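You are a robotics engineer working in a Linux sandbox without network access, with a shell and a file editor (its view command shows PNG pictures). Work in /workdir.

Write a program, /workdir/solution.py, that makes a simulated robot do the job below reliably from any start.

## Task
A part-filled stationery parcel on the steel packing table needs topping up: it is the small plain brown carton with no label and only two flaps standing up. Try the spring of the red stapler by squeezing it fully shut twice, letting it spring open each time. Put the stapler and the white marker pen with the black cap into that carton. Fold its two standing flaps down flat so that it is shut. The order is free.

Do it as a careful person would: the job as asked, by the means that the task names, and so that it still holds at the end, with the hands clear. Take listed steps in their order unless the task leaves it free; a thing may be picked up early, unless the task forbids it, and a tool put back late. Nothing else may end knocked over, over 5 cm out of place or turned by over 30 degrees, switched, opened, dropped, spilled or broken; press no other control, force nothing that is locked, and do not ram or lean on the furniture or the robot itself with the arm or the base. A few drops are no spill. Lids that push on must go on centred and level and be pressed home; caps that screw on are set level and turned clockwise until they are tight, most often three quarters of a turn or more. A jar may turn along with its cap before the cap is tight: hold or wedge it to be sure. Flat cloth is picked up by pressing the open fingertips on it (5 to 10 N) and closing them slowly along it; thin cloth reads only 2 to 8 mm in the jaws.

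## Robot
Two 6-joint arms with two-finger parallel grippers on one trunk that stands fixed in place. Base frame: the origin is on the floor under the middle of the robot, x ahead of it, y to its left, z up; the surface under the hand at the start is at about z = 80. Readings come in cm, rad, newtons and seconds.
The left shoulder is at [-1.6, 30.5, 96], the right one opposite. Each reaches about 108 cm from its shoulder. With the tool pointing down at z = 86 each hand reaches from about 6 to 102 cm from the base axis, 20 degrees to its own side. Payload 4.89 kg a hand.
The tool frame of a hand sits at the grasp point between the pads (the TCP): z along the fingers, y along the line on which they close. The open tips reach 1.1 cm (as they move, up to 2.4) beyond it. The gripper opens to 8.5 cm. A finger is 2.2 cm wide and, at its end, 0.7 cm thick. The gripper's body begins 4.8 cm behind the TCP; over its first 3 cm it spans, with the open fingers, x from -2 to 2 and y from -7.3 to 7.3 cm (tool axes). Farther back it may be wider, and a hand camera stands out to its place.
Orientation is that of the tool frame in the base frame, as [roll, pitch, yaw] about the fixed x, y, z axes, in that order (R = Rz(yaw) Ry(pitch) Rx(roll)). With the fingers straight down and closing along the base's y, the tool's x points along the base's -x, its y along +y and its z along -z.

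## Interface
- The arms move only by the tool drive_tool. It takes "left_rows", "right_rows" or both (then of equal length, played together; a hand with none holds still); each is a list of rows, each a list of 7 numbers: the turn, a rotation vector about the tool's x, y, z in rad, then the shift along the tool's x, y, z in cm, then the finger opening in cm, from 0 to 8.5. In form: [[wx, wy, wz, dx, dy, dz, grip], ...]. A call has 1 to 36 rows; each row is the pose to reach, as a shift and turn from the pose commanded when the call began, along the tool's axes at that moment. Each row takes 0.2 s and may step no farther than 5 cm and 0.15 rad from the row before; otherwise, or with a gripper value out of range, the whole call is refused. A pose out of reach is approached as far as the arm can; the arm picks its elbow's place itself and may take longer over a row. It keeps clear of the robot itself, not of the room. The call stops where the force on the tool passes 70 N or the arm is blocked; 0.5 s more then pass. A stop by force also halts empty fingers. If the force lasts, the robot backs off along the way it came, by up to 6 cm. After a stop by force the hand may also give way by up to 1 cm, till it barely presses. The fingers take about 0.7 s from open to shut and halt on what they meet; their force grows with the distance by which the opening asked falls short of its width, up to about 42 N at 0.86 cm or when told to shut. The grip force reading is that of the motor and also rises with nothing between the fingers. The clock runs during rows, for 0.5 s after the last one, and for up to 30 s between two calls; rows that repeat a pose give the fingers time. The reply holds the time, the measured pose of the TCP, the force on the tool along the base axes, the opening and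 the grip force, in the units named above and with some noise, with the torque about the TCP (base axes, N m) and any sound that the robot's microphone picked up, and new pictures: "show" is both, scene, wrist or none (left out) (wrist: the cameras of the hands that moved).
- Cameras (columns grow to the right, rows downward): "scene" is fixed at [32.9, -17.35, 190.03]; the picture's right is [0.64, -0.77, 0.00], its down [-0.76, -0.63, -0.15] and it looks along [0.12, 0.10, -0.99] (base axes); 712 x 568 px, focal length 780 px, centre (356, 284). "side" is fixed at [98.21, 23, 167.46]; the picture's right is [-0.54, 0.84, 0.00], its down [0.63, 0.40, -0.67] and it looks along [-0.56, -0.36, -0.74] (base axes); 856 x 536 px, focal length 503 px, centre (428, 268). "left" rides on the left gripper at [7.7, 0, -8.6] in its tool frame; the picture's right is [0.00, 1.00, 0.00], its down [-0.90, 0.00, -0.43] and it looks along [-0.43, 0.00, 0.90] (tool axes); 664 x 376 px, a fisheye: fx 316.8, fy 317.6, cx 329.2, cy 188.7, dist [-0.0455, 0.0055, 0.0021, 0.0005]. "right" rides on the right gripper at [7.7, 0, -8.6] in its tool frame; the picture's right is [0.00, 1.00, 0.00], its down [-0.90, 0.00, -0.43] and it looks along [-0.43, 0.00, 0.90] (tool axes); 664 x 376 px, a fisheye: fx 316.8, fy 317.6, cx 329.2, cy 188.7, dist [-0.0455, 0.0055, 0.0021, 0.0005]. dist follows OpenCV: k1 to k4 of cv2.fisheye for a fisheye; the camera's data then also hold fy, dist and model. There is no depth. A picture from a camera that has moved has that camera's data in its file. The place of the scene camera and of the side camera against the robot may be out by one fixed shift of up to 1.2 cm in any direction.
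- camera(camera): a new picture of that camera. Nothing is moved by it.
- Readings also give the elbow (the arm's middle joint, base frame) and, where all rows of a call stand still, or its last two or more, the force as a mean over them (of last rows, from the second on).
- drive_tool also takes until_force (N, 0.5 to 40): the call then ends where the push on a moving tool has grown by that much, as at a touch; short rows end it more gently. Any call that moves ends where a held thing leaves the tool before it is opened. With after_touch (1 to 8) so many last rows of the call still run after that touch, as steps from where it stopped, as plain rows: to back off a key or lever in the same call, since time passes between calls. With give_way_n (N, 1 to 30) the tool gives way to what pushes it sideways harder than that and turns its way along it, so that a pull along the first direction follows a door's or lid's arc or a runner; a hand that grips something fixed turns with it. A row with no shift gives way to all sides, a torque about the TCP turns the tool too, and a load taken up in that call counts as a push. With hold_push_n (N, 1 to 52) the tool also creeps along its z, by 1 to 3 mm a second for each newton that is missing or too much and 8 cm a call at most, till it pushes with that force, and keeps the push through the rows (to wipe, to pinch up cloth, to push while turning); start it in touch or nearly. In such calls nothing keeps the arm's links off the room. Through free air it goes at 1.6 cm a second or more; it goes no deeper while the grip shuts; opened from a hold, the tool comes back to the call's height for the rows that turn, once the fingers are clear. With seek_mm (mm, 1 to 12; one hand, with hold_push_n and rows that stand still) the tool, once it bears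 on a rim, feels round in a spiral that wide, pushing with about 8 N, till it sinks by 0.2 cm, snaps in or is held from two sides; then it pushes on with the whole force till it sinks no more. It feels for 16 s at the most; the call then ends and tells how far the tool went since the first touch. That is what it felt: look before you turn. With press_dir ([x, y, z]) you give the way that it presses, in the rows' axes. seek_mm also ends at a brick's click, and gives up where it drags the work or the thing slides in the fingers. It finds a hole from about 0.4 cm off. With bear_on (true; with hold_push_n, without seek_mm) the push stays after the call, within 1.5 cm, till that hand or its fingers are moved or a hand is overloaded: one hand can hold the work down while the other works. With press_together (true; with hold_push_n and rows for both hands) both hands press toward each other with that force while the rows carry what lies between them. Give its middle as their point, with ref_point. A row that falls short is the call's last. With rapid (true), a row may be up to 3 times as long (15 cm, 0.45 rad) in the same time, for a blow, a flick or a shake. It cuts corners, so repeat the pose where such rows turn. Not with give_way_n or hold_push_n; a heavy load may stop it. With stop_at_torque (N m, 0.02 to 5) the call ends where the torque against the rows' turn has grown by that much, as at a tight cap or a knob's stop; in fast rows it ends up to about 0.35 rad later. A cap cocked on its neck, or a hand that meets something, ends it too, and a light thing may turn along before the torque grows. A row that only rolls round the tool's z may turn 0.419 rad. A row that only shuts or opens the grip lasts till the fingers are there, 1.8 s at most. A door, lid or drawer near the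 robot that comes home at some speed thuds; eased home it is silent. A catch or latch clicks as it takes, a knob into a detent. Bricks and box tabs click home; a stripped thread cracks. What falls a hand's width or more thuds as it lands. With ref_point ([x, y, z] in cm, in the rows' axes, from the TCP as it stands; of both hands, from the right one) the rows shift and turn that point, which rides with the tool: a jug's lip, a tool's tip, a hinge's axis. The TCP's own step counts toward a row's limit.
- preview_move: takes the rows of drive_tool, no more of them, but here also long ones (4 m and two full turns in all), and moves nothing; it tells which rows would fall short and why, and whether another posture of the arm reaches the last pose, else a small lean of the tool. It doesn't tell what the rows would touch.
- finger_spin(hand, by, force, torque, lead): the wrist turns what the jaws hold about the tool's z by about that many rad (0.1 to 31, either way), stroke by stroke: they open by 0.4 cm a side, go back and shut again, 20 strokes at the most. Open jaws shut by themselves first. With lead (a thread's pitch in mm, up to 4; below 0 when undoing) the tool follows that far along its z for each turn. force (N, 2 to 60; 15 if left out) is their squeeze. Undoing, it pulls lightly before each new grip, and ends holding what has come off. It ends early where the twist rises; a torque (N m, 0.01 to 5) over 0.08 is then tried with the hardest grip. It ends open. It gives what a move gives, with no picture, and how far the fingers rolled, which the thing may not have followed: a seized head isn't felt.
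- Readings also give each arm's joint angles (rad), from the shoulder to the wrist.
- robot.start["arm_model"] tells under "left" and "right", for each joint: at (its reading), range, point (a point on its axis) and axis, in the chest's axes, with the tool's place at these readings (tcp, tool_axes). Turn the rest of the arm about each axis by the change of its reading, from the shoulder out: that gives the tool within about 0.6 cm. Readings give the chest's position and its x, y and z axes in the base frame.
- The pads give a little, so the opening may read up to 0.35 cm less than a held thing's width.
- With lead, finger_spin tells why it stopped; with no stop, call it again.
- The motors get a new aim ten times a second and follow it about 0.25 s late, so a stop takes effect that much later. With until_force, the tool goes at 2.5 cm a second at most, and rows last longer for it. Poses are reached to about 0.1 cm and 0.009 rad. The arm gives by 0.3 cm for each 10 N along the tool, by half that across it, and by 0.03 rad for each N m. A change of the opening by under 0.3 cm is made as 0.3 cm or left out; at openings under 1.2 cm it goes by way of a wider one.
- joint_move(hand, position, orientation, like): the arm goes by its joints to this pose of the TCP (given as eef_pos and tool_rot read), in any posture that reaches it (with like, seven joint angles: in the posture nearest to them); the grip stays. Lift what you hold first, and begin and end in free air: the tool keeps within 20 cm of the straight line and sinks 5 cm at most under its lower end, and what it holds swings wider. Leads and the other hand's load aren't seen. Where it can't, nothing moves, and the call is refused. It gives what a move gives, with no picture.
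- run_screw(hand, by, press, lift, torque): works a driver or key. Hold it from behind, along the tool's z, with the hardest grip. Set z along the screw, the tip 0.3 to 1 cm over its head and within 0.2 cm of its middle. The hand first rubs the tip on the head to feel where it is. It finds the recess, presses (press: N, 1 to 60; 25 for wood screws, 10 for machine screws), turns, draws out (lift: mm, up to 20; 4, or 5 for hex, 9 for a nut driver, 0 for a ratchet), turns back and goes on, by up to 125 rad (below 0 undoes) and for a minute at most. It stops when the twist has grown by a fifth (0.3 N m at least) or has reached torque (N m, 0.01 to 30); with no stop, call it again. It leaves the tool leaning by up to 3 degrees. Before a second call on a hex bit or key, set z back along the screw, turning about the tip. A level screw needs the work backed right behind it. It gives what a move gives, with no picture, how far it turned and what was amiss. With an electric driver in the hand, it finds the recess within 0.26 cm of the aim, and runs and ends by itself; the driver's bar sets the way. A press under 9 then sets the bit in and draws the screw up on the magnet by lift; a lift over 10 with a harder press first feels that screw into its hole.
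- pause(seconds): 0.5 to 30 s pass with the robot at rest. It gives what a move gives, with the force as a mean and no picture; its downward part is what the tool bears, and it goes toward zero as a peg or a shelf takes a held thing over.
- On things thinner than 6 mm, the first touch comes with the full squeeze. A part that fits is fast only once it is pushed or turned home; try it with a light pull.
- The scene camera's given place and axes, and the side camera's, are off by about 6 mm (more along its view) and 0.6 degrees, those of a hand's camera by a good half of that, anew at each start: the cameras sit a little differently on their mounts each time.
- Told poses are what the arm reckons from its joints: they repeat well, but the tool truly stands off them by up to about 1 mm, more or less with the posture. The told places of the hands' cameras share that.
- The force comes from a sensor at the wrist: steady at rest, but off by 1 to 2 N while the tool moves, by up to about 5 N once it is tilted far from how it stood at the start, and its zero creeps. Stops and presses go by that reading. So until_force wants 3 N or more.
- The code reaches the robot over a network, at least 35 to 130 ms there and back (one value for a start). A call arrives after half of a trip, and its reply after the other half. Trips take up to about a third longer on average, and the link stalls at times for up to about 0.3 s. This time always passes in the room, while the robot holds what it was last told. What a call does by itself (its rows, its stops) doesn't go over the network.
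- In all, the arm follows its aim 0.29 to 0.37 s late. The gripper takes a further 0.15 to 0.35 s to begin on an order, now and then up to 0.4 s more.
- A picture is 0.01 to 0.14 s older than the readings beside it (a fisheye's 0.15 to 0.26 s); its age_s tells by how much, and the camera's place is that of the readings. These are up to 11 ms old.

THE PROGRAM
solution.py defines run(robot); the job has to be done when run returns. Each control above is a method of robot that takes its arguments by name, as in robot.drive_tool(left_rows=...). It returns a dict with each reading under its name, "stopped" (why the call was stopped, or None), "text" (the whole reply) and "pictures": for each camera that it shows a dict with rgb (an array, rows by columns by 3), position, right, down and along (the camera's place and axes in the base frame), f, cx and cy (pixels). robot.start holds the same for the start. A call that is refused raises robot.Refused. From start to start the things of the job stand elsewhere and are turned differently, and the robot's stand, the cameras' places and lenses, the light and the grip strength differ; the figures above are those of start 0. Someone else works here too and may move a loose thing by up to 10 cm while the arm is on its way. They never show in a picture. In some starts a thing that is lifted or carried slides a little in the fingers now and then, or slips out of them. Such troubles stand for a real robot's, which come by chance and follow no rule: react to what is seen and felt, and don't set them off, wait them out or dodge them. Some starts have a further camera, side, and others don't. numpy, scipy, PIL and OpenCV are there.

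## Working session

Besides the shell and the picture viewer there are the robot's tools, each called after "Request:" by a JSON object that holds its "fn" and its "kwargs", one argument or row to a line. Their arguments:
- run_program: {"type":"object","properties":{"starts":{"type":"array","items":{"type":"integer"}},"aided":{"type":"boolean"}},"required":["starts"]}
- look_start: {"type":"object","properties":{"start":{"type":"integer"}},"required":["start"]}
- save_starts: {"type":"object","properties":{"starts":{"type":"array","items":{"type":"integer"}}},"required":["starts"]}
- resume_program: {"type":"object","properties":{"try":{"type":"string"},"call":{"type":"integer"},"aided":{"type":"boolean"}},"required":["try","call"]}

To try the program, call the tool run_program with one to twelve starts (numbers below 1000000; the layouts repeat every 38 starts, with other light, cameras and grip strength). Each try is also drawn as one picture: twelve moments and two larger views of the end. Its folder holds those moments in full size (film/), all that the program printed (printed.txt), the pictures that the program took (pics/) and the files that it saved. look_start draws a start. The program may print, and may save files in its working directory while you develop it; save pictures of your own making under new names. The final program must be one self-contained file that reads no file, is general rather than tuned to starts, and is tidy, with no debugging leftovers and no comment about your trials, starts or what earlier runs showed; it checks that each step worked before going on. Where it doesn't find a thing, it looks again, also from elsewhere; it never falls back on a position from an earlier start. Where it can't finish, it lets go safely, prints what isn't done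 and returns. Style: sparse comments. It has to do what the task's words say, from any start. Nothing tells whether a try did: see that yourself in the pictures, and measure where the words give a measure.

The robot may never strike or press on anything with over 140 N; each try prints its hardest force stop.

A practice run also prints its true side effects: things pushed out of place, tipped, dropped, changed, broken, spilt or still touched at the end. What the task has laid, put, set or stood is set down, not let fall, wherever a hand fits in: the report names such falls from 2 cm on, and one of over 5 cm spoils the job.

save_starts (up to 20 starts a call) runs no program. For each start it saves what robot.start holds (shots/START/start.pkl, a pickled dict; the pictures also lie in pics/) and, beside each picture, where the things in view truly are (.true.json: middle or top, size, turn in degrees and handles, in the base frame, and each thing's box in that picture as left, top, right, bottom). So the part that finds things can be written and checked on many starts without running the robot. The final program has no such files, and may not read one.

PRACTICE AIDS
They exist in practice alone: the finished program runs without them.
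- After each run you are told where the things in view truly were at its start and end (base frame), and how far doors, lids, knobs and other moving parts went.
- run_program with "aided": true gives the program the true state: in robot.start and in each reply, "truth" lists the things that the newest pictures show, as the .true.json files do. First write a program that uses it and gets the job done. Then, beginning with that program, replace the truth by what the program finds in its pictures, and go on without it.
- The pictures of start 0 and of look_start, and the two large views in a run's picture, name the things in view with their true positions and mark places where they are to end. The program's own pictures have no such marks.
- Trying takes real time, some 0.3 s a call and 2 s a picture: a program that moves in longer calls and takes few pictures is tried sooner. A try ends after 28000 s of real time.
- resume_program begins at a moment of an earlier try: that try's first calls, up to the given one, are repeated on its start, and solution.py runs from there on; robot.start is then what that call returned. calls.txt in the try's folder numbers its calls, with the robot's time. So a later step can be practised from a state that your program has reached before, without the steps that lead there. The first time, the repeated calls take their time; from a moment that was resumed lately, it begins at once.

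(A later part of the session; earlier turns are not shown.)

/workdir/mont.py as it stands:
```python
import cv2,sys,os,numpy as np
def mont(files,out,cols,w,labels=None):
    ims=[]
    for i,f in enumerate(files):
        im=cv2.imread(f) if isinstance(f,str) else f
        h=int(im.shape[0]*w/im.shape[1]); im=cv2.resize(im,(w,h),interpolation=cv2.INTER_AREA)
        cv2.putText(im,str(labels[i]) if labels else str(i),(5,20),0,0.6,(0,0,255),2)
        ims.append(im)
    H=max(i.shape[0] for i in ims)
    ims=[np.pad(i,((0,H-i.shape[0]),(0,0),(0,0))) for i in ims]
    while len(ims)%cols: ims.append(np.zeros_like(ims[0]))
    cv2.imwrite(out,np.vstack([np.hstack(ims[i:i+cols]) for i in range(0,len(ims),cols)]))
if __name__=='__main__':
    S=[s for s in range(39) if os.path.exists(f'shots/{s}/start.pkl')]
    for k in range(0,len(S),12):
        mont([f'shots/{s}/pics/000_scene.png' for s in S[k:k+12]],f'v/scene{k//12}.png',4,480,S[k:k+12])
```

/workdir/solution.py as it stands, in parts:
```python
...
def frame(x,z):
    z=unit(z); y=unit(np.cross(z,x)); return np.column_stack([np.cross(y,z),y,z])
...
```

```bash
cd /workdir; cat > dev/p1_geom.py <<'E'
"""Try the stapler's spring, pack the stapler and the marker into the small carton, fold it shut.

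Lengths are in cm and angles in rad, in the robot's base frame. A pose is a pair (position, rotation matrix).
"""
import cv2
import numpy as np
from scipy import ndimage
from scipy.optimize import least_squares
from scipy.spatial.transform import Rotation, Slerp

HANDS = ("left", "right")
TABLE = 80.0
UP = np.array([0.0, 0.0, 1.0])
FLIP = np.diag([1.0, -1.0, -1.0])
OPEN = 8.5
RNG = np.random.default_rng(0)


class Stuck(Exception):
    """The job cannot go on."""


# ---------------------------------------------------------------- geometry

def norm(v):
    return np.sqrt(dot(v, v))


def dot(a, b):
    return np.einsum("...i,...i->...", a, b)


def unit(v):
    v = np.asarray(v, float)
    return v / (norm(v)[..., None] + 1e-9)


def vec(x, y, z):
    return np.stack(np.broadcast_arrays(x, y, z), -1).astype(float)


def turn(axis, angle):
    angle = np.asarray(angle, float)
    return Rotation.from_euler(axis, angle.reshape(-1, 1)).as_matrix().reshape(angle.shape + (3, 3))


def compose(a, b):
    return a[0] + np.einsum("...ij,...j->...i", a[1], b[0]), a[1] @ b[1]


def invert(a):
    back = np.swapaxes(a[1], -1, -2)
    return -np.einsum("...ij,...j->...i", back, a[0]), back


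def carry(pose, points):
    return pose[0][..., None, :] + points @ np.swapaxes(pose[1], -1, -2)


def angle_between(a, b):
    return float(Rotation.from_matrix(a.T @ b).magnitude())


def chain(a, b, count, radius):
    """Spheres (x, y, z, radius) in a row from a to b."""
    return np.column_stack([np.linspace(a, b, count), np.full(count, radius)])


def segment_distance(points, a, b):
    t = np.clip((points - a) @ (b - a) / ((b - a) @ (b - a)), 0, 1)
    return norm(points - a - t[..., None] * (b - a))


def search(score, low, high, first=600, rounds=4):
    """Maximise a vectorised score over a box by sampling ever closer to the best points."""
    low, high = np.array(low, float), np.array(high, float)
    tried = RNG.uniform(low, high, (first, len(low)))
    value = score(tried)
    for spread in 0.12 * 0.55 ** np.arange(rounds):
        best = np.argsort(-value)[:12]
        new = np.repeat(tried[best], 20, 0)
        new = np.clip(new + RNG.normal(size=new.shape) * spread * (high - low), low, high)
        tried, value = np.vstack([tried[best], new]), np.r_[value[best], score(new)]
    return tried[value.argmax()], float(value.max())


# ---------------------------------------------------------------- the robot's shape

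def tip_reach(gap):
    return 2.4 - 1.3 * (gap / OPEN) ** 2.5


def hand_spheres(gap):
    tip, parts = tip_reach(gap), [chain((0, 0, -12.5), (0, 0, -27.5), 7, 4.0)]
    for y in (-1, 1):
        for x in (-1, 1):
            parts.append(chain((.5 * x, y * (gap / 2 + .55), tip - .6), (.5 * x, y * (gap / 2 + .8), tip - 3.6), 3, .65))
            parts.append(chain((x, y * (gap / 2 + 2.3), tip - 5), (1.1 * x, y * (5.5 + .14 * gap), 2 * tip - 11), 4, .95))
        parts.append([[0, 2.2 * y, -7, 2.2]])
        parts.append([[x, .7 * y, z, .85] for x, z in ((9.4, -10.1), (8.8, -8.8), (7.8, -10.7), (-4.9, -8.8), (-4.9, -11.1))])
    return np.vstack(parts)


class Arm:
    """Closed-form posture of one arm, elbow up, for any number of tool poses."""
    UPPER, FORE, OFFSET, WRIST_1, WRIST_2, TOOL = 42.5, 39.2, 13.4, 12.7, 10.0, 24.2
    ROLL_LIMIT = 2.95

    def __init__(self, start, hand):
        self.base = np.array(start["arm_model"][hand]["point"][0]) + start["chest position"]
        self.side = 1 if hand == "left" else -1

    def wrist(self, position, along):
        centre = position - self.TOOL * along
        x, y = centre[..., 0] - self.base[0], centre[..., 1] - self.base[1]
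        bearing = np.arctan2(y, x) + self.side * np.arcsin(np.clip(self.OFFSET / np.hypot(x, y), 0, 1))
        out = vec(np.cos(bearing), np.sin(bearing), 0)
        across = np.cross(UP, out)
        return centre, out, across, unit(np.cross(along, across))

    def roll(self, pose):
        along, x = pose[1][..., 2], pose[1][..., 0]
        link = self.wrist(pose[0], along)[3]
        return np.arctan2(dot(np.cross(x, link), along), -dot(link, x))

    def rotation(self, position, along, roll):
        link = self.wrist(position, along)[3]
        x = -link * np.cos(roll)[..., None] - np.cross(along, link) * np.sin(roll)[..., None]
        return np.stack([x, np.cross(along, x), along], -1)

    def links(self, pose):
        """The links as (from, to, radius), and how much reach and joint range is to spare."""
        along = pose[1][..., 2]
        centre, out, across, link = self.wrist(pose[0], along)
        second = centre - self.WRIST_2 * link
        first = second + self.WRIST_1 * self.side * across
        x, y = dot(first - self.base, out), first[..., 2] - self.base[2]
        span = np.hypot(x, y)
        lift = np.arctan2(y, x) + np.arccos(np.clip((self.UPPER ** 2 + span ** 2 - self.FORE ** 2) / (2 * self.UPPER * span), -1, 1))
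        upper = self.UPPER * (np.cos(lift)[..., None] * out + np.sin(lift)[..., None] * UP)
        elbow, shoulder = self.base + upper, self.base - self.OFFSET * self.side * across
        spare = np.min([self.UPPER + self.FORE - 0.8 - span, span - 24, x - 12, 20 * (0.9 - np.abs(dot(along, across))),
                        20 * (self.ROLL_LIMIT - np.abs(self.roll(pose)))], 0)
        return [(centre, second - 3 * link, 4.1), (second, first + 3 * self.side * across, 4.1),
                (first, elbow, 4.4), (shoulder + upper, shoulder, 6.0)], spare

    def spheres(self, pose, tool):
        links, spare = self.links(pose)
        points, radii = [carry(pose, tool[:, :3])], [tool[:, 3]]
        for (a, b, radius), count in zip(links, (5, 6, 10, 2)):
            points.append(np.linspace(a, b, count, axis=-2))
            radii.append(np.full(count, radius))
        return np.concatenate(points, -2), np.concatenate(radii), spare

E
cat > dev/p2_things.py <<'E'

# ---------------------------------------------------------------- the things

class Carton:
    """Its x runs from one standing flap to the other; the two side flaps hang inside."""
    HALF, RIM, HINGE, FLAP, HANG = 9.75, 20.15, 19.9, 9.7, np.radians(168)
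    ROLL_OUTER, ROLL_INNER, ROLL_TOP = 5.35, 3.8, 5.6

    def __init__(self, x, y, yaw, flaps=(0.0, 0.0), roll=(0.0, 0.0)):
        self.yaw, self.flaps, self.roll = yaw, np.array(flaps, float), np.array(roll, float)
        self.pose = (vec(x, y, TABLE), turn("z", yaw))

    def local(self, points):
        return (points - self.pose[0]) @ self.pose[1]

    def holds(self, point):
        x, y, z = self.local(point)
        return max(abs(x), abs(y)) < self.HALF and z < self.RIM

    def distance(self, points):
        x, y, z = np.moveaxis(self.local(points).astype(np.float32), -1, 0)

        def panel(inward, sideways, rise, angle):
            c, s = np.cos(angle), np.sin(angle)
            along, off = inward * s + rise * c, inward * c - rise * s
            beyond = np.maximum(np.abs(along - self.FLAP / 2) - self.FLAP / 2, 0)
            return np.sqrt(off ** 2 + beyond ** 2 + np.maximum(sideways - self.HALF, 0) ** 2) - 0.22

        ax, ay = np.abs(x), np.abs(y)
        walls = np.hypot(np.maximum(ax, ay) - self.HALF + 0.3, np.maximum(z - self.RIM + 0.3, 0)) - 0.3
        standing = panel(self.HALF - 0.15 - ax, ay, z - self.HINGE, np.where(x < 0, *self.flaps.astype(np.float32)))
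        return np.minimum(np.minimum(walls, standing), panel(self.HALF - 0.25 - ay, ax, z - self.RIM, float(self.HANG)))


class Pen:
    """Its x runs along the axis toward the cap, from the middle."""
    name = "marker"
    spheres = chain((-5.9, 0, 0), (5.9, 0, 0), 6, 0.9)
    capsule = (vec(-5.9, 0, 0), vec(5.9, 0, 0), 0.9)
    rest, widths, opening, release = 0.9, (1.1, 2.3), 4.2, 0.8
    grips, lane, lean = (-2.5, 1.0), (2.5, 3.1), 0.26

    @staticmethod
    def grasp(at, pitch, flip):
        rotation = turn("y", pitch) @ turn("z", np.pi * flip) @ FLIP
        depth = (0.7 - 1.1 * np.abs(np.sin(pitch))) / np.cos(pitch)
        return vec(at, 0, 0) + rotation[..., 2] * (depth - 2.4)[..., None], rotation


class Stapler:
    """Its x runs toward the nose, from the middle of the base's underside."""
    name = "stapler"
    spheres = np.vstack([chain((-5.7, 0, 1.8), (5.7, 0, 1.8), 6, 1.9), chain((-5.5, 0, 2.8), (5.2, 0, 4.1), 3, 1.7)])
    capsule = (vec(-5.5, 0, 2.2), vec(5.2, 0, 3.0), 2.7)
    rest, widths, opening, release = 0.0, (2.7, 4.2), 6.2, 0.8
    grips, lane, lean = (-2.0, 2.0), (0.0, 2.2), 0.0

    @staticmethod
    def grasp(at, pitch, flip):
        rotation = turn("y", pitch) @ turn("z", np.pi * flip) @ FLIP
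        return vec(at, 0, 4.3 + 0.12 * at) - 0.5 * rotation[..., 2], rotation

E
cat > dev/p4_robot.py <<'E'

# ---------------------------------------------------------------- moving

class Mover:
    """Moves the arms along paths that keep clear of what is known about the room."""

    def __init__(self, robot):
        self.robot, self.now = robot, robot.start
        self.arms = {hand: Arm(robot.start, hand) for hand in HANDS}
        self.grip = dict.fromkeys(HANDS, OPEN)
        self.held = dict.fromkeys(HANDS)
        self.places, self.carton, self.clutter = {}, None, None

    def pose(self, hand):
        return np.array(self.now[hand + "_eef_pos"]), Rotation.from_euler("xyz", self.now[hand + "_tool_rot"]).as_matrix()

    def gap(self, hand):
        return self.now[hand + "_finger_gap"]

    def tool(self, gap, held=None):
        """Spheres of a hand together with what it holds, in the tool frame."""
        if held is None:
            return hand_spheres(gap)
        thing, inside = held
        return np.vstack([hand_spheres(gap), np.column_stack([carry(inside, thing.spheres[:, :3]), thing.spheres[:, 3]])])

    def distance(self, points, hand=None, skip=None):
        """Distance to the carton, to the things (but skip) and to the other arm, if a hand is named."""
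        capsules = [(*carry(place, np.array(thing.capsule[:2])), thing.capsule[2])
                    for thing, place in self.places.items() if thing is not skip]
        if hand:
            other = other_hand(hand)
            position, rotation = self.pose(other)
            capsules += self.arms[other].links((position, rotation))[0]
            capsules.append((position - 5 * rotation[:, 2], position - 22 * rotation[:, 2], 9.0))
        distance = self.carton.distance(points) if self.carton else np.full(points.shape[:-1], 99.0)
        for a, b, radius in capsules:
            distance = np.minimum(distance, segment_distance(points, a, b) - radius)
        return distance

    def clearance(self, hand, pose, tool, skip=None, alone=False):
        """Least room left to known things or the arm's limits, and least room left to the clutter."""
        points, radii, spare = self.arms[hand].spheres(pose, tool)
        known = (self.distance(points, None if alone else hand, skip) - radii).min(-1)
        return np.minimum(known, spare), (self.clutter.distance(points) - radii).min(-1)

    def follow(self, hand, positions, rotations, step=3.5, hold=0, **options):
        """Drive through the poses; True unless the robot stopped on the way."""
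        here = self.pose(hand)
        positions = np.vstack([here[0], positions])
        rotations = Rotation.from_matrix(np.vstack([here[1][None], rotations]))
        turns = (rotations[:-1].inv() * rotations[1:]).magnitude()
        length = np.r_[0, np.cumsum(np.maximum(norm(np.diff(positions, axis=0)) / step, turns / 0.12) + 1e-6)]
        count = int(np.ceil(length[-1]))
        pace = np.r_[0.5, np.ones(count - 1), 0.5] if count > 2 else np.ones(count)
        marks = np.minimum(np.cumsum(np.r_[pace, np.zeros(hold)]) / pace.sum(), 1) * length[-1]
        positions = np.column_stack([np.interp(marks, length, p) for p in positions.T])
        rotations = Slerp(length, rotations)(marks).as_matrix()
        for part in np.array_split(np.arange(len(marks)), np.ceil(len(marks) / 36)):
            shifts, turns = compose(invert(self.pose(hand)), (positions[part], rotations[part]))
            rows = np.column_stack([Rotation.from_matrix(turns).as_rotvec(), shifts, np.full(len(part), self.grip[hand])])
            self.now = self.robot.drive_tool(**{hand + "_rows": rows.tolist()}, **options)
            if self.now["stopped"] or norm(self.pose(hand)[0] - positions[part[-1]]) > 1.2:
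                return False
        return True

    def straight(self, hand, position, rotation=None, **options):
        rotation = self.pose(hand)[1] if rotation is None else rotation
        return self.follow(hand, position[None], rotation[None], **options)

    def fingers(self, hand, gap):
        self.grip[hand] = float(np.clip(gap, 0, OPEN))
        self.now = self.robot.drive_tool(**{hand + "_rows": [[0, 0, 0, 0, 0, 0, self.grip[hand]]] * 6})

    def route(self, hand, goal):
        """A smooth path to the goal and the least room along it."""
        arm, start = self.arms[hand], self.pose(hand)
        tool = self.tool(max(self.gap(hand), 0 if self.held[hand] else self.grip[hand]), self.held[hand])
        rolls, apart = (arm.roll(start), arm.roll(goal)), norm(goal[0] - start[0])

        def path(x, count):
            t = np.linspace(0, 1, count)[:, None]
            bend = 3 * t * (1 - t) * ((1 - t) * x[:, None, :3] + t * x[:, None, 3:6])
            positions = start[0] + t * (goal[0] - start[0]) + bend
            share = np.clip((t - 0.5 * x[:, None, 6:7]) / (1 - 0.5 * x[:, None, 6:7] - 0.5 * x[:, None, 7:]), 0, 1)
            along = unit(start[1][:, 2] + share * (goal[1][:, 2] - start[1][:, 2]))
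            return positions, arm.rotation(positions, along, rolls[0] + share[..., 0] * (rolls[1] - rolls[0]))

        def room(x, count):
            poses = path(x, count)
            known, clutter = self.clearance(hand, poses, tool)
            floor = (carry(poses, tool[:, :3])[..., 2] - tool[:, 3]).min(-1) - TABLE
            return np.minimum(known, floor), clutter

        def score(x):
            known, clutter = room(x, 18)
            near = np.maximum(4 - known, 0) ** 2 + 30 * np.maximum(1 - known, 0) + 0.3 * np.maximum(4 - clutter, 0) ** 2
            return -near.mean(-1) - 0.01 * (norm(x[:, :3]) + norm(x[:, 3:6]))

        best = np.zeros((1, 8))
        if score(best)[0] < -0.05:
            span = 12 + 0.4 * apart
            best = search(score, [-span, -span, -0.3 * span] * 2 + [0, 0], [span] * 6 + [0.8, 0.8], 300, 3)[0][None]
        positions, rotations = path(best, 60)
        return positions[0], rotations[0], float(room(best, 60)[0][0, 3:-3].min())

    def travel(self, hand, goal):
        positions, rotations, room = self.route(hand, goal)
        return room > 0 and self.follow(hand, positions[1:], rotations[1:], step=2.5 if self.held[hand] else 3.5, hold=1)

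    def park(self, hand):
        arm = self.arms[hand]
        position = vec(arm.base[0] + 27, arm.base[1] + 2 * arm.side, TABLE + 46)
        if norm(self.pose(hand)[0] - position) > 2:
            self.travel(hand, (position, arm.rotation(position, -UP, np.array(0.0))))


def other_hand(hand):
    return HANDS[hand == "left"]

E
cat > dev/a1.py <<'E'
import pickle,time
np.set_printoptions(precision=2, suppress=True, linewidth=160)
class FakeClutter:
    def __init__(s,c): s.c=c
    def distance(s,P):
        L=s.c.local(P); d=[]
        for c,h in(((44,19,20),(19,19,22)),((-2,-47,15),(13,10,16))):
            q=np.abs(L-c)-h; d.append(norm(np.maximum(q,0))+np.minimum(q.max(-1),0))
        return np.minimum(*d)
class Rec:
    def __init__(s,robot): s.r=robot; s.start=robot.start; s.Refused=robot.Refused; s.T={}; s.log=[]; s.last=robot.start; s.tag=None; s.see(robot.start)
    def see(s,r):
        for t in (r.get('truth') or []):
            o=s.T.get(t['name'])
            if o and 'centre' in o and 'centre' in t and t['name'] in('stapler','marker pen','plain parcel carton','brown tape roll') and np.linalg.norm(np.subtract(o['centre'],t['centre']))>0.35:
                print('    truth',t['name'],o['centre'],o['yaw'],'->',t['centre'],t['yaw'],t['tilt'])
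            s.T[t['name']]=t
    def drive_tool(s,**k):
        r=s.last=s.r.drive_tool(**k)
        ex=[l for l in r['text'].splitlines() if not l.startswith(('t:','left_','right_','chest','left joints','right joints'))]
        if ex: print('    t=%.0f'%r['t'],[e[:110] for e in ex])
        return r
    def camera(s,camera):
        r=s.r.camera(camera=camera); s.see(r)
        p=dict(r['pictures'][camera]); p['rgb']=cv2.imencode('.png',p['rgb'])[1]; p['truth']=dict(s.T); p['fresh']=[t['name'] for t in r.get('truth') or []]; p['tag']=s.tag; p['cam']=camera
        p['read']={k:v for k,v in s.last.items() if k not in('pictures','truth','text','arm_model')}
        s.log.append(p); return r
class Job(Mover):
    def snap(s,cam,tag):
        s.robot.tag=tag; s.robot.camera(camera=cam)
    def truth(s,thing):
        T=s.robot.T
        if thing is Pen:
            t=T['marker pen']; return np.array(t['centre']),turn('z',np.radians(t['yaw']))
        t=T['stapler']; a=T['stapler arm']; y=unit(a['axis']); 
        yaw=np.arctan2(y[1],y[0])-np.pi/2
        return np.array(t['centre'])-1.6*UP,turn('z',yaw)
    def tcarton(s):
        T=s.robot.T; f,b=T['plain parcel carton front flap'],T['plain parcel carton back flap']
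        c=(np.array(f['pivot'])+b['pivot'])/2; d=np.array(b['pivot'])-f['pivot']
        s.carton=Carton(c[0],c[1],np.arctan2(d[1],d[0]),np.radians([f['now'],b['now']]))
    def berth(s,thing,x):
        yaw,along,across,lean=x.T
        R=turn('z',yaw)
        p=vec(*s.carton.roll,Carton.ROLL_TOP+thing.rest)+R[...,0]*along[...,None]+R[...,1]*(np.sign(across)*np.interp(np.abs(across),(0,1),thing.lane))[...,None]
        return compose(s.carton.pose,(p,R@turn('x',lean*thing.lean)))
    def fit_in(s,hand,thing,x,inside,gap):
        place=s.berth(thing,x); p,R=compose(place,invert(inside))
        rise=np.array([0,3,6,10,17.5])[:,None]*UP
        known,cl=s.clearance(hand,(p[:,None]+rise,np.broadcast_to(R[:,None],(len(p),len(rise),3,3))),s.tool(gap+thing.release),thing,alone=True)
        own=s.distance(carry(place,thing.spheres[:,:3])[:,None]+rise[:,None],None,thing)-thing.spheres[:,3]
        v=np.minimum(known.min(-1),own.min((1,2)))
        if thing is Pen:
            off=np.abs(np.arcsin(np.abs(np.sin(x[:,0])))-0.62); v=v-8*np.maximum(off-0.1,0)
        return v
    def fit_at(s,hand,thing,grasp):
        p,R=compose(s.places[thing],grasp)
        rise=np.array([0,5,11])[:,None]*UP
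        known,cl=s.clearance(hand,(p[:,None]+rise,np.broadcast_to(R[:,None],(len(p),len(rise),3,3))),s.tool(thing.opening),thing,alone=True)
        return known.min(-1),cl.min(-1)
    def plan(s,thing):
        out=[]
        for hand in HANDS:
            for flip in(0,1):
                def score(x):
                    g=thing.grasp(x[:,0],x[:,1],flip)
                    k,c=s.fit_at(hand,thing,g)
                    v=s.fit_in(hand,thing,x[:,2:],invert(g),np.mean(thing.widths))
                    return np.minimum(v,0.8*k)+0.1*np.minimum(k,3)+0.15*np.minimum(c,3)-0.5*np.abs(x[:,1])-0.75
                x,v=search(score,[thing.grips[0],-.3,-np.pi,-1.5,-1,-1],[thing.grips[1],.3,np.pi,1.5,1,1],900)
                out.append((v,hand,flip,x))
        print(thing.name,[(round(o[0],2),o[1]) for o in out])
        v,hand,flip,x=max(out,key=lambda o:o[0]); print('  ',x)
        return hand,thing.grasp(x[0],np.array(x[1]),flip)
    def travel(s,hand,goal):
        t=time.process_time(); positions, rotations, room = s.route(hand, goal)
        print('  route',hand,goal[0],'room %.1f'%room,'cpu %.1f'%(time.process_time()-t))
        ok=room > 0 and s.follow(hand, positions[1:], rotations[1:], step=2.5 if s.held[hand] else 3.5, hold=1)
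        if not ok: print('  TRAVEL FAILED',s.pose(hand)[0])
        return ok
    def pack(s,thing):
        for attempt in range(4):
            s.snap('scene','scene'); s.places[thing]=s.truth(thing); s.tcarton()
            if s.carton.holds(s.places[thing][0]): print('already inside'); return
            hand,g=s.plan(thing); s.park(other_hand(hand))
            s.grip[hand]=OPEN
            p,R=compose(s.places[thing],g)
            if not s.travel(hand,(p+11*UP,R)): continue
            s.snap(hand,'pre'); new=s.truth(thing)
            if norm(new[0]-s.places[thing][0])>1: print('MOVED 1'); continue
            s.grip[hand]=thing.opening
            s.straight(hand,p+4.5*UP,R,hold=2); s.snap(hand,'near'); new=s.truth(thing)
            if norm(new[0]-s.places[thing][0])>1: print('MOVED 2'); s.straight(hand,p+11*UP); continue
            s.straight(hand,p+0.1*UP,R,step=0.5,until_force=5)
            s.fingers(hand,0); print('gap',s.gap(hand),s.now[hand+'_gripper_force'])
            s.held[hand]=(thing,invert(g)); del s.places[thing]
            def report(w):
                s.snap(hand,'held'); t=s.truth(thing); e=compose(invert(s.pose(hand)),t)[0]-invert(g)[0]
                print('  ',w,'gap',s.gap(hand),'in-hand shift',e,'tilt',s.robot.T['stapler' if thing is Stapler else 'marker pen']['tilt'])
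                if s.gap(hand)<thing.widths[0] or s.now['stopped']:
                    print('LOST'); s.held[hand]=None; s.fingers(hand,OPEN); return False
                return True
            s.straight(hand,p+11*UP,step=1.5,hold=1)
            if not report('lifted'): s.straight(hand,p+12*UP); continue
            x,v=search(lambda x:s.fit_in(hand,thing,x,invert(g),s.gap(hand)),[-np.pi,-1.5,-1,-1],[np.pi,1.5,1,1],900)
            place=s.berth(thing,x); p,R=compose(place,g); print('berth',x,v,place[0])
            s.travel(hand,(p+17.5*UP,R))
            if not report('above'): s.park(hand); continue
            s.straight(hand,p+1.5*UP,R,step=1,until_force=6); print('  low',s.pose(hand)[0]-p,s.now[hand+'_contact_force'])
            s.straight(hand,p-1*UP,R,step=0.15,until_force=3); print('  touch',s.pose(hand)[0]-p,s.now[hand+'_contact_force'],s.gap(hand))
            s.snap(hand,'down')
            s.fingers(hand,s.gap(hand)+thing.release); s.held[hand]=None
            s.straight(hand,p+17.5*UP,R,step=1.5); s.fingers(hand,OPEN); s.snap(hand,'after')
            s.places[thing]=s.truth(thing); print('placed',s.places[thing][0]-place[0])
            return hand
    def look_carton(s,tag):
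        for hand in HANDS:
            arm=s.arms[hand]; c=s.carton.pose[0]; d=unit((c-arm.base)*[1,1,0]); far=norm((c-arm.base)*[1,1,0])
            if hand!=min(HANDS,key=lambda h:norm(c-s.arms[h].base)): continue
            s.park(other_hand(hand)); s.grip[hand]=OPEN
            for roll in(-1.57,1.57):
                p=c+44*UP-d*max(0,far-66)
                if s.travel(hand,(p,arm.rotation(p,-UP,np.array(roll)))): s.snap(hand,tag)
            return hand
    def fold(s):
        s.snap('scene','scene'); s.tcarton(); c=s.carton
        hand=min(HANDS,key=lambda h:norm(c.pose[0]-s.arms[h].base)); s.park(other_hand(hand))
        R=c.pose[1]@np.diag([-1.,1,-1]); s.grip[hand]=0
        for k,sg in((1,1),(0,-1)):
            a=np.r_[np.linspace(c.flaps[k]-0.3,np.radians(80),12)]
            tips=vec(sg*(9.6-7*np.sin(a)+0.2*np.cos(a)+1.1),0,19.9+7*np.cos(a)+0.2*np.sin(a)+2.4)
            P=carry(c.pose,tips)
            s.travel(hand,(P[0]+7*UP,R)); s.snap(hand,'prefold')
            s.follow(hand,P,np.array([R]*len(P)),step=1.0,until_force=8)
            s.straight(hand,P[-1]-3*UP,R,step=0.15,until_force=3); print('fold touch',s.pose(hand)[0],s.now[hand+'_contact_force'])
            s.straight(hand,P[-1]+14*UP,R); s.snap(hand,'fold'); s.tcarton(); c=s.carton; print(np.degrees(c.flaps))
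        s.look_carton('shut')
def run(robot):
    r=Rec(robot); j=Job(r); j.tcarton(); j.clutter=FakeClutter(j.carton)
    try:
        for t in(Pen,Stapler): j.places[t]=j.truth(t)
        j.look_carton('carton')
        j.pack(Pen); h=j.pack(Stapler)
        j.look_carton('filled')
        j.fold()
        for h in HANDS: j.park(h)
        j.snap('scene','end')
    finally:
        pickle.dump(r.log,open('log.pkl','wb'))
E
cat dev/p1_geom.py dev/p2_things.py dev/p4_robot.py dev/a1.py > solution.py; python3 -c "import solution"
```

```text
(no output)
```

Request:
{"fn": "run_program", "kwargs": {
  "starts": [0],
  "aided": true
}}

```text
start 0: the program ran to its end; ended at 170 s after 66 calls; force stops 0; side effects: none; picture: runs/005_start0/film.png
truly, at the start (base frame, cm): stapler arm middle [50.3, 3.1, 84.1], turned to -0.0 degrees (shut 0.0, open 9.0); stapler middle [50.2, 3.0, 81.6], turned 63.0 degrees; plain parcel carton top [55.7, -19.5, 80.6], turned -86.0 degrees; marker pen middle [61.7, 19.2, 80.9], turned 16.0 degrees; plain parcel carton front flap middle [46.2, -20.2, 104.8], turned to 1.7 degrees (shut 90.0, open -10.0); plain parcel carton back flap middle [65.0, -18.8, 104.8], turned to 3.4 degrees (shut 90.0, open -10.0); plain parcel carton left flap middle [55.0, -11.0, 95.6], turned to 168.0 degrees (shut 90.0, open -10.0); plain parcel carton right flap middle [56.4, -28.0, 95.6], turned to 168.0 degrees (shut 90.0, open -10.0); long parcel carton left flap middle [53.2, -57.9, 104.9], turned to 1.4 degrees (shut 90.0, open -10.0)
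truly, at the end (base frame, cm): stapler arm middle [54.8, -18.5, 89.7], turned to -0.0 degrees (shut 0.0, open 9.0); stapler middle [54.7, -18.6, 87.2], turned 33.0 degrees; marker pen middle [57.6, -21.8, 86.5], turned 37.0 degrees; plain parcel carton front flap middle [51.0, -19.9, 99.9], turned to 90.1 degrees (shut 90.0, open -10.0); plain parcel carton back flap middle [60.4, -19.1, 99.9], turned to 90.0 degrees (shut 90.0, open -10.0); long parcel carton left flap middle [53.2, -57.9, 104.9], turned to 1.4 degrees (shut 90.0, open -10.0); long parcel carton front flap middle [42.8, -67.5, 104.7], turned to -10.0 degrees (shut 90.0, open -10.0); plain parcel carton right flap middle [56.4, -28.0, 95.6], turned to 168.1 degrees (shut 90.0, open -10.0); long parcel carton right flap middle [54.6, -75.4, 104.9], turned to 0.0 degrees (shut 90.0, open -10.0); long parcel carton back flap middle [64.7, -65.7, 104.8], turned to -7.0 degrees (shut 90.0, open -10.0)
truly, parts that move: stapler arm turns from 0 (shut) to 9 (open) degrees: -0 at the start, -0 to 0.1 on the way, -0 at the end; plain parcel carton front flap turns from 90 (shut) to -10 (open) degrees: 1.7 at the start, 1.7 to 90.1 on the way, 90.1 at the end; plain parcel carton back flap turns from 90 (shut) to -10 (open) degrees: 3.4 at the start, 3.4 to 90.1 on the way, 90 at the end; plain parcel carton left flap turns from 90 (shut) to -10 (open) degrees: 168 at the start, 168 to 168.1 on the way, 168.1 at the end; plain parcel carton right flap turns from 90 (shut) to -10 (open) degrees: 168 at the start, 168 to 168.1 on the way, 168.1 at the end; long parcel carton left flap turns from 90 (shut) to -10 (open) degrees: 1.4 at the start, 1.4 to 1.4 on the way, 1.4 at the end; rice cracker case front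 flap turns from 90 (shut) to -10 (open) degrees: 97.2 at the start, 97.2 to 97.2 on the way, 97.2 at the end; long parcel carton front flap turns from 90 (shut) to -10 (open) degrees: -10 at the start, -10 to -10 on the way, -10 at the end
truth marker pen [61.7, 19.2, 80.9] 16.0 -> [61.8, 19.1, 91.7] 17.0 0
   lifted gap 1.69 in-hand shift [-0.11 -0.15  0.15] tilt 0
berth [ 0.59  0.25 -0.12 -0.91] 1.3605884552001957 [ 57.49 -21.37  86.5 ]
  route left [ 56.4  -21.65 105.86] room 2.6 cpu 0.6
    truth marker pen [61.8, 19.1, 91.7] 17.0 -> [57.6, -21.6, 103.8] 37.0 15
   above gap 1.69 in-hand shift [ 0.03 -0.16  0.23] tilt 15
  low [-0.01  0.04  1.5 ] [1.8, -0.4, -0.1]
    t=52 ['stopped in row 9 (left hand): the force on the tool changed by as much as was asked; the commanded pose now li']
  touch [0.01 0.03 0.67] [1.5, -0.7, 1.0] 1.69
    truth marker pen [57.6, -21.6, 103.8] 37.0 -> [57.6, -21.6, 87.0] 37.0 15
    truth marker pen [57.6, -21.6, 87.0] 37.0 -> [57.6, -21.8, 86.5] 37.0 1
placed [ 0.11 -0.43  0.  ]
stapler [(0.83, 'left'), (1.17, 'left'), (0.39, 'right'), (0.15, 'right')]
   [ 2.   -0.07 -2.64  0.09 -0.65 -1.  ]
  route left [49.3   1.26 96.04] room 3.2 cpu 0.6
gap 3.53 41.7
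    truth stapler [50.2, 3.0, 81.6] 63.0 -> [50.2, 3.0, 92.4] 63.0 0
   lifted gap 3.53 in-hand shift [ 0.03 -0.02  0.13] tilt 0
berth [-2.64  0.24 -0.63 -0.64] 1.208165550231934 [ 54.76 -18.46  85.6 ]
  route left [ 53.1  -19.52 108.14] room 2.2 cpu 0.8
    truth stapler [50.2, 3.0, 92.4] 63.0 -> [54.7, -18.6, 104.4] 32.0 1
   above gap 3.53 in-hand shift [0.   0.04 0.16] tilt 1
  low [ 0.12 -0.02  1.57] [0.1, -0.4, -2.6]
    t=94 ['stopped in row 10 (left hand): the force on the tool changed by as much as was asked; the commanded pose now l']
  touch [0.03 0.05 0.58] [0.1, -0.1, -2.0] 3.53
    truth stapler [54.7, -18.6, 104.4] 32.0 -> [54.7, -18.5, 87.5] 33.0 2
placed [-0.06 -0.14  0.  ]
  route left [ 33.01  43.99 126.  ] room 3.4 cpu 0.8
  route right [ 55.7 -19.5 124. ] room 3.4 cpu 0.7
  route right [ 55.7 -19.5 124. ] room 13.3 cpu 0.0
  route right [ 68.23 -18.59 116.05] room 5.8 cpu 0.0
    t=137 ['heard: thud', 'stopped in row 12 (right hand): the force on the tool changed by as much as was asked; the commanded pose now ']
fold touch [ 59.51 -19.21 102.4 ] [-0.3, -0.1, 0.5]
[ 1.7 90. ]
  route right [ 42.97 -20.43 115.99] room 4.0 cpu 0.0
    t=152 ['heard: thud', 'stopped in row 12 (right hand): the force on the tool changed by as much as was asked; the commanded pose now ']
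fold touch [ 51.91 -19.8  102.38] [-0.2, -0.4, 0.9]
[90.1 90. ]
  route right [ 55.7 -19.5 124. ] room 13.7 cpu 0.0
  route right [ 55.7 -19.5 124. ] room 13.3 cpu 0.0
  route right [ 33.01 -44.01 126.  ] room 3.6 cpu 1.1
```

View /workdir/runs/005_start0/film.png

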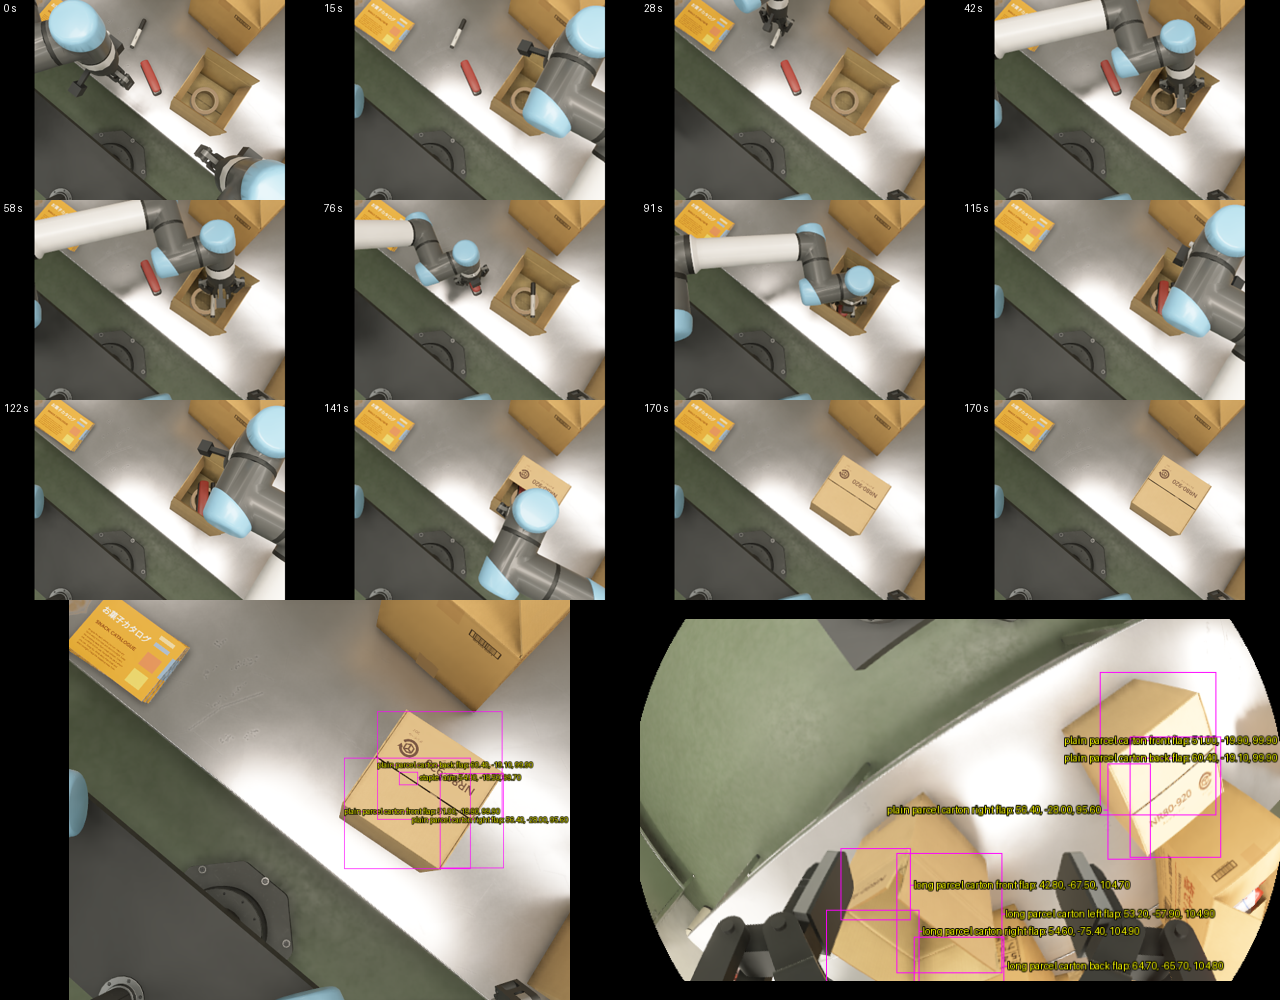

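```bash
cd /workdir; cat > dev/logs.py <<'E'
import pickle,cv2,glob,sys
sys.path.insert(0,'/workdir')
from mont import mont
def load(d):
    L=pickle.load(open(d+'/log.pkl','rb'))
    for p in L:
        if p['rgb'].ndim<3: p['rgb']=cv2.imdecode(p['rgb'],1)
    return L
if __name__=='__main__':
    L=load(sys.argv[1]); tags=sys.argv[2:]
    L=[p for p in L if (p['tag'] in tags if tags else p['cam'] in('left','right'))]
    mont([p['rgb'][...,::-1].copy() for p in L],'v/a.png',4,480,[f"{i} {p['tag']} {p['cam']}" for i,p in enumerate(L)])
E
python3 dev/logs.py runs/005_start0
```

```text
(no output)
```

View /workdir/v/a.png

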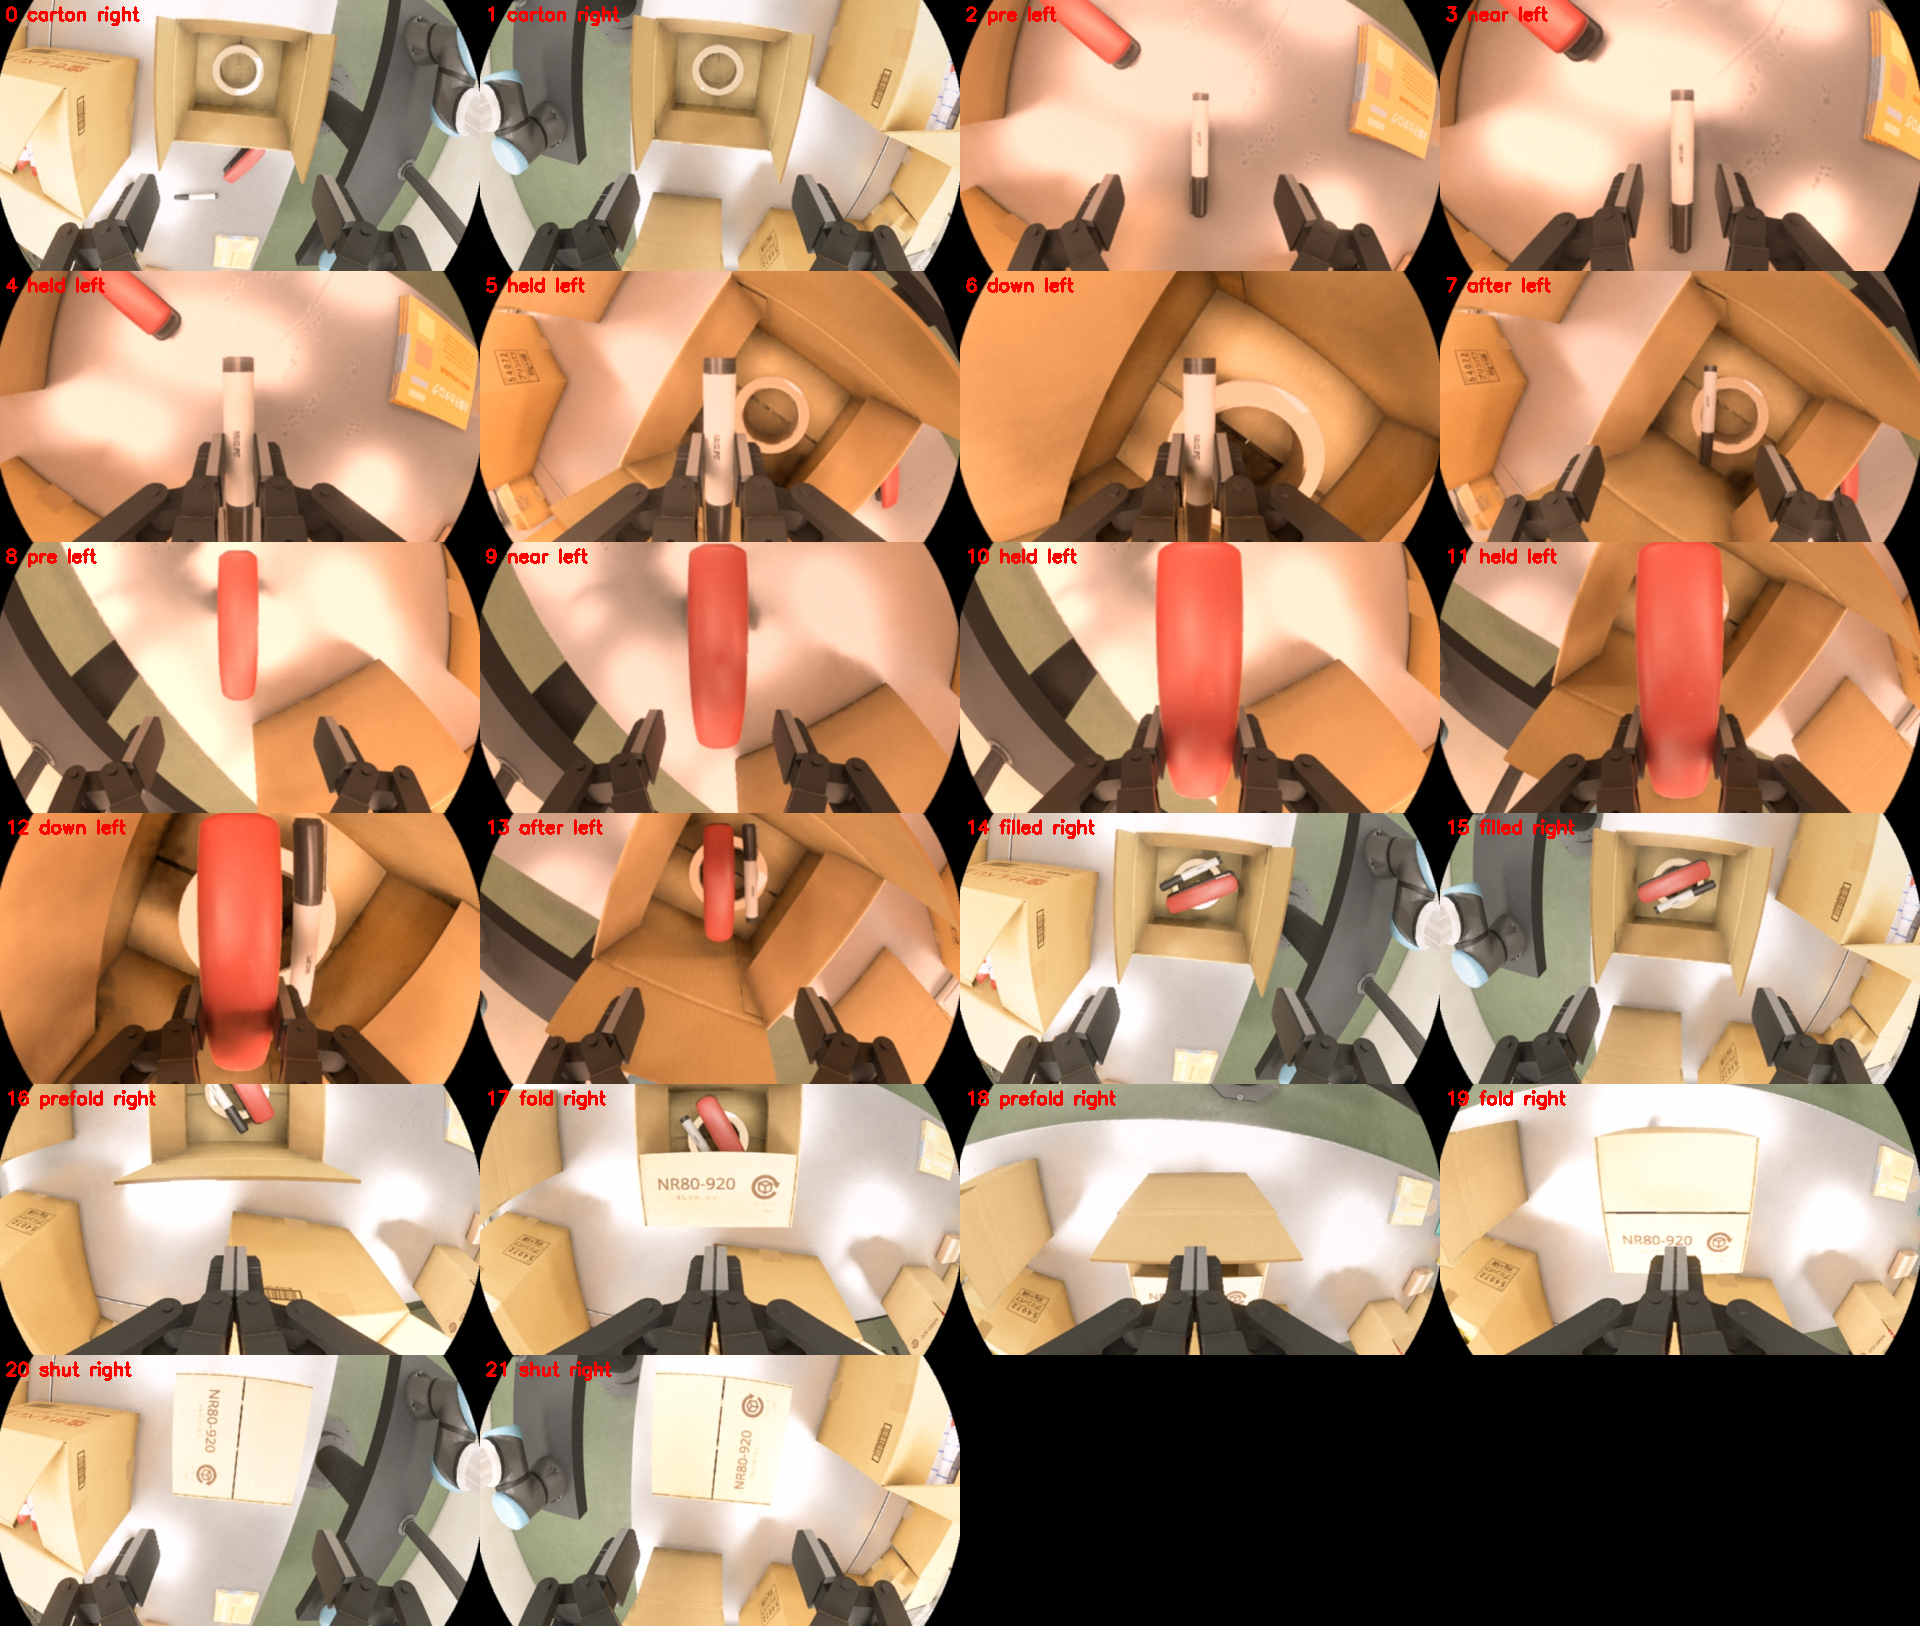

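```bash
cd /workdir; python3 - <<'E'
s=open('dev/a1.py').read()
s=s.replace("class FakeClutter:","import builtins\ndef print(*a):\n    with open('out.txt','a') as f: builtins.print(*a,file=f)\nclass FakeClutter:",1)
open('dev/a1.py','w').write(s)
E
cat dev/p1_geom.py dev/p2_things.py dev/p4_robot.py dev/a1.py > solution.py
```

```text
(no output)
```

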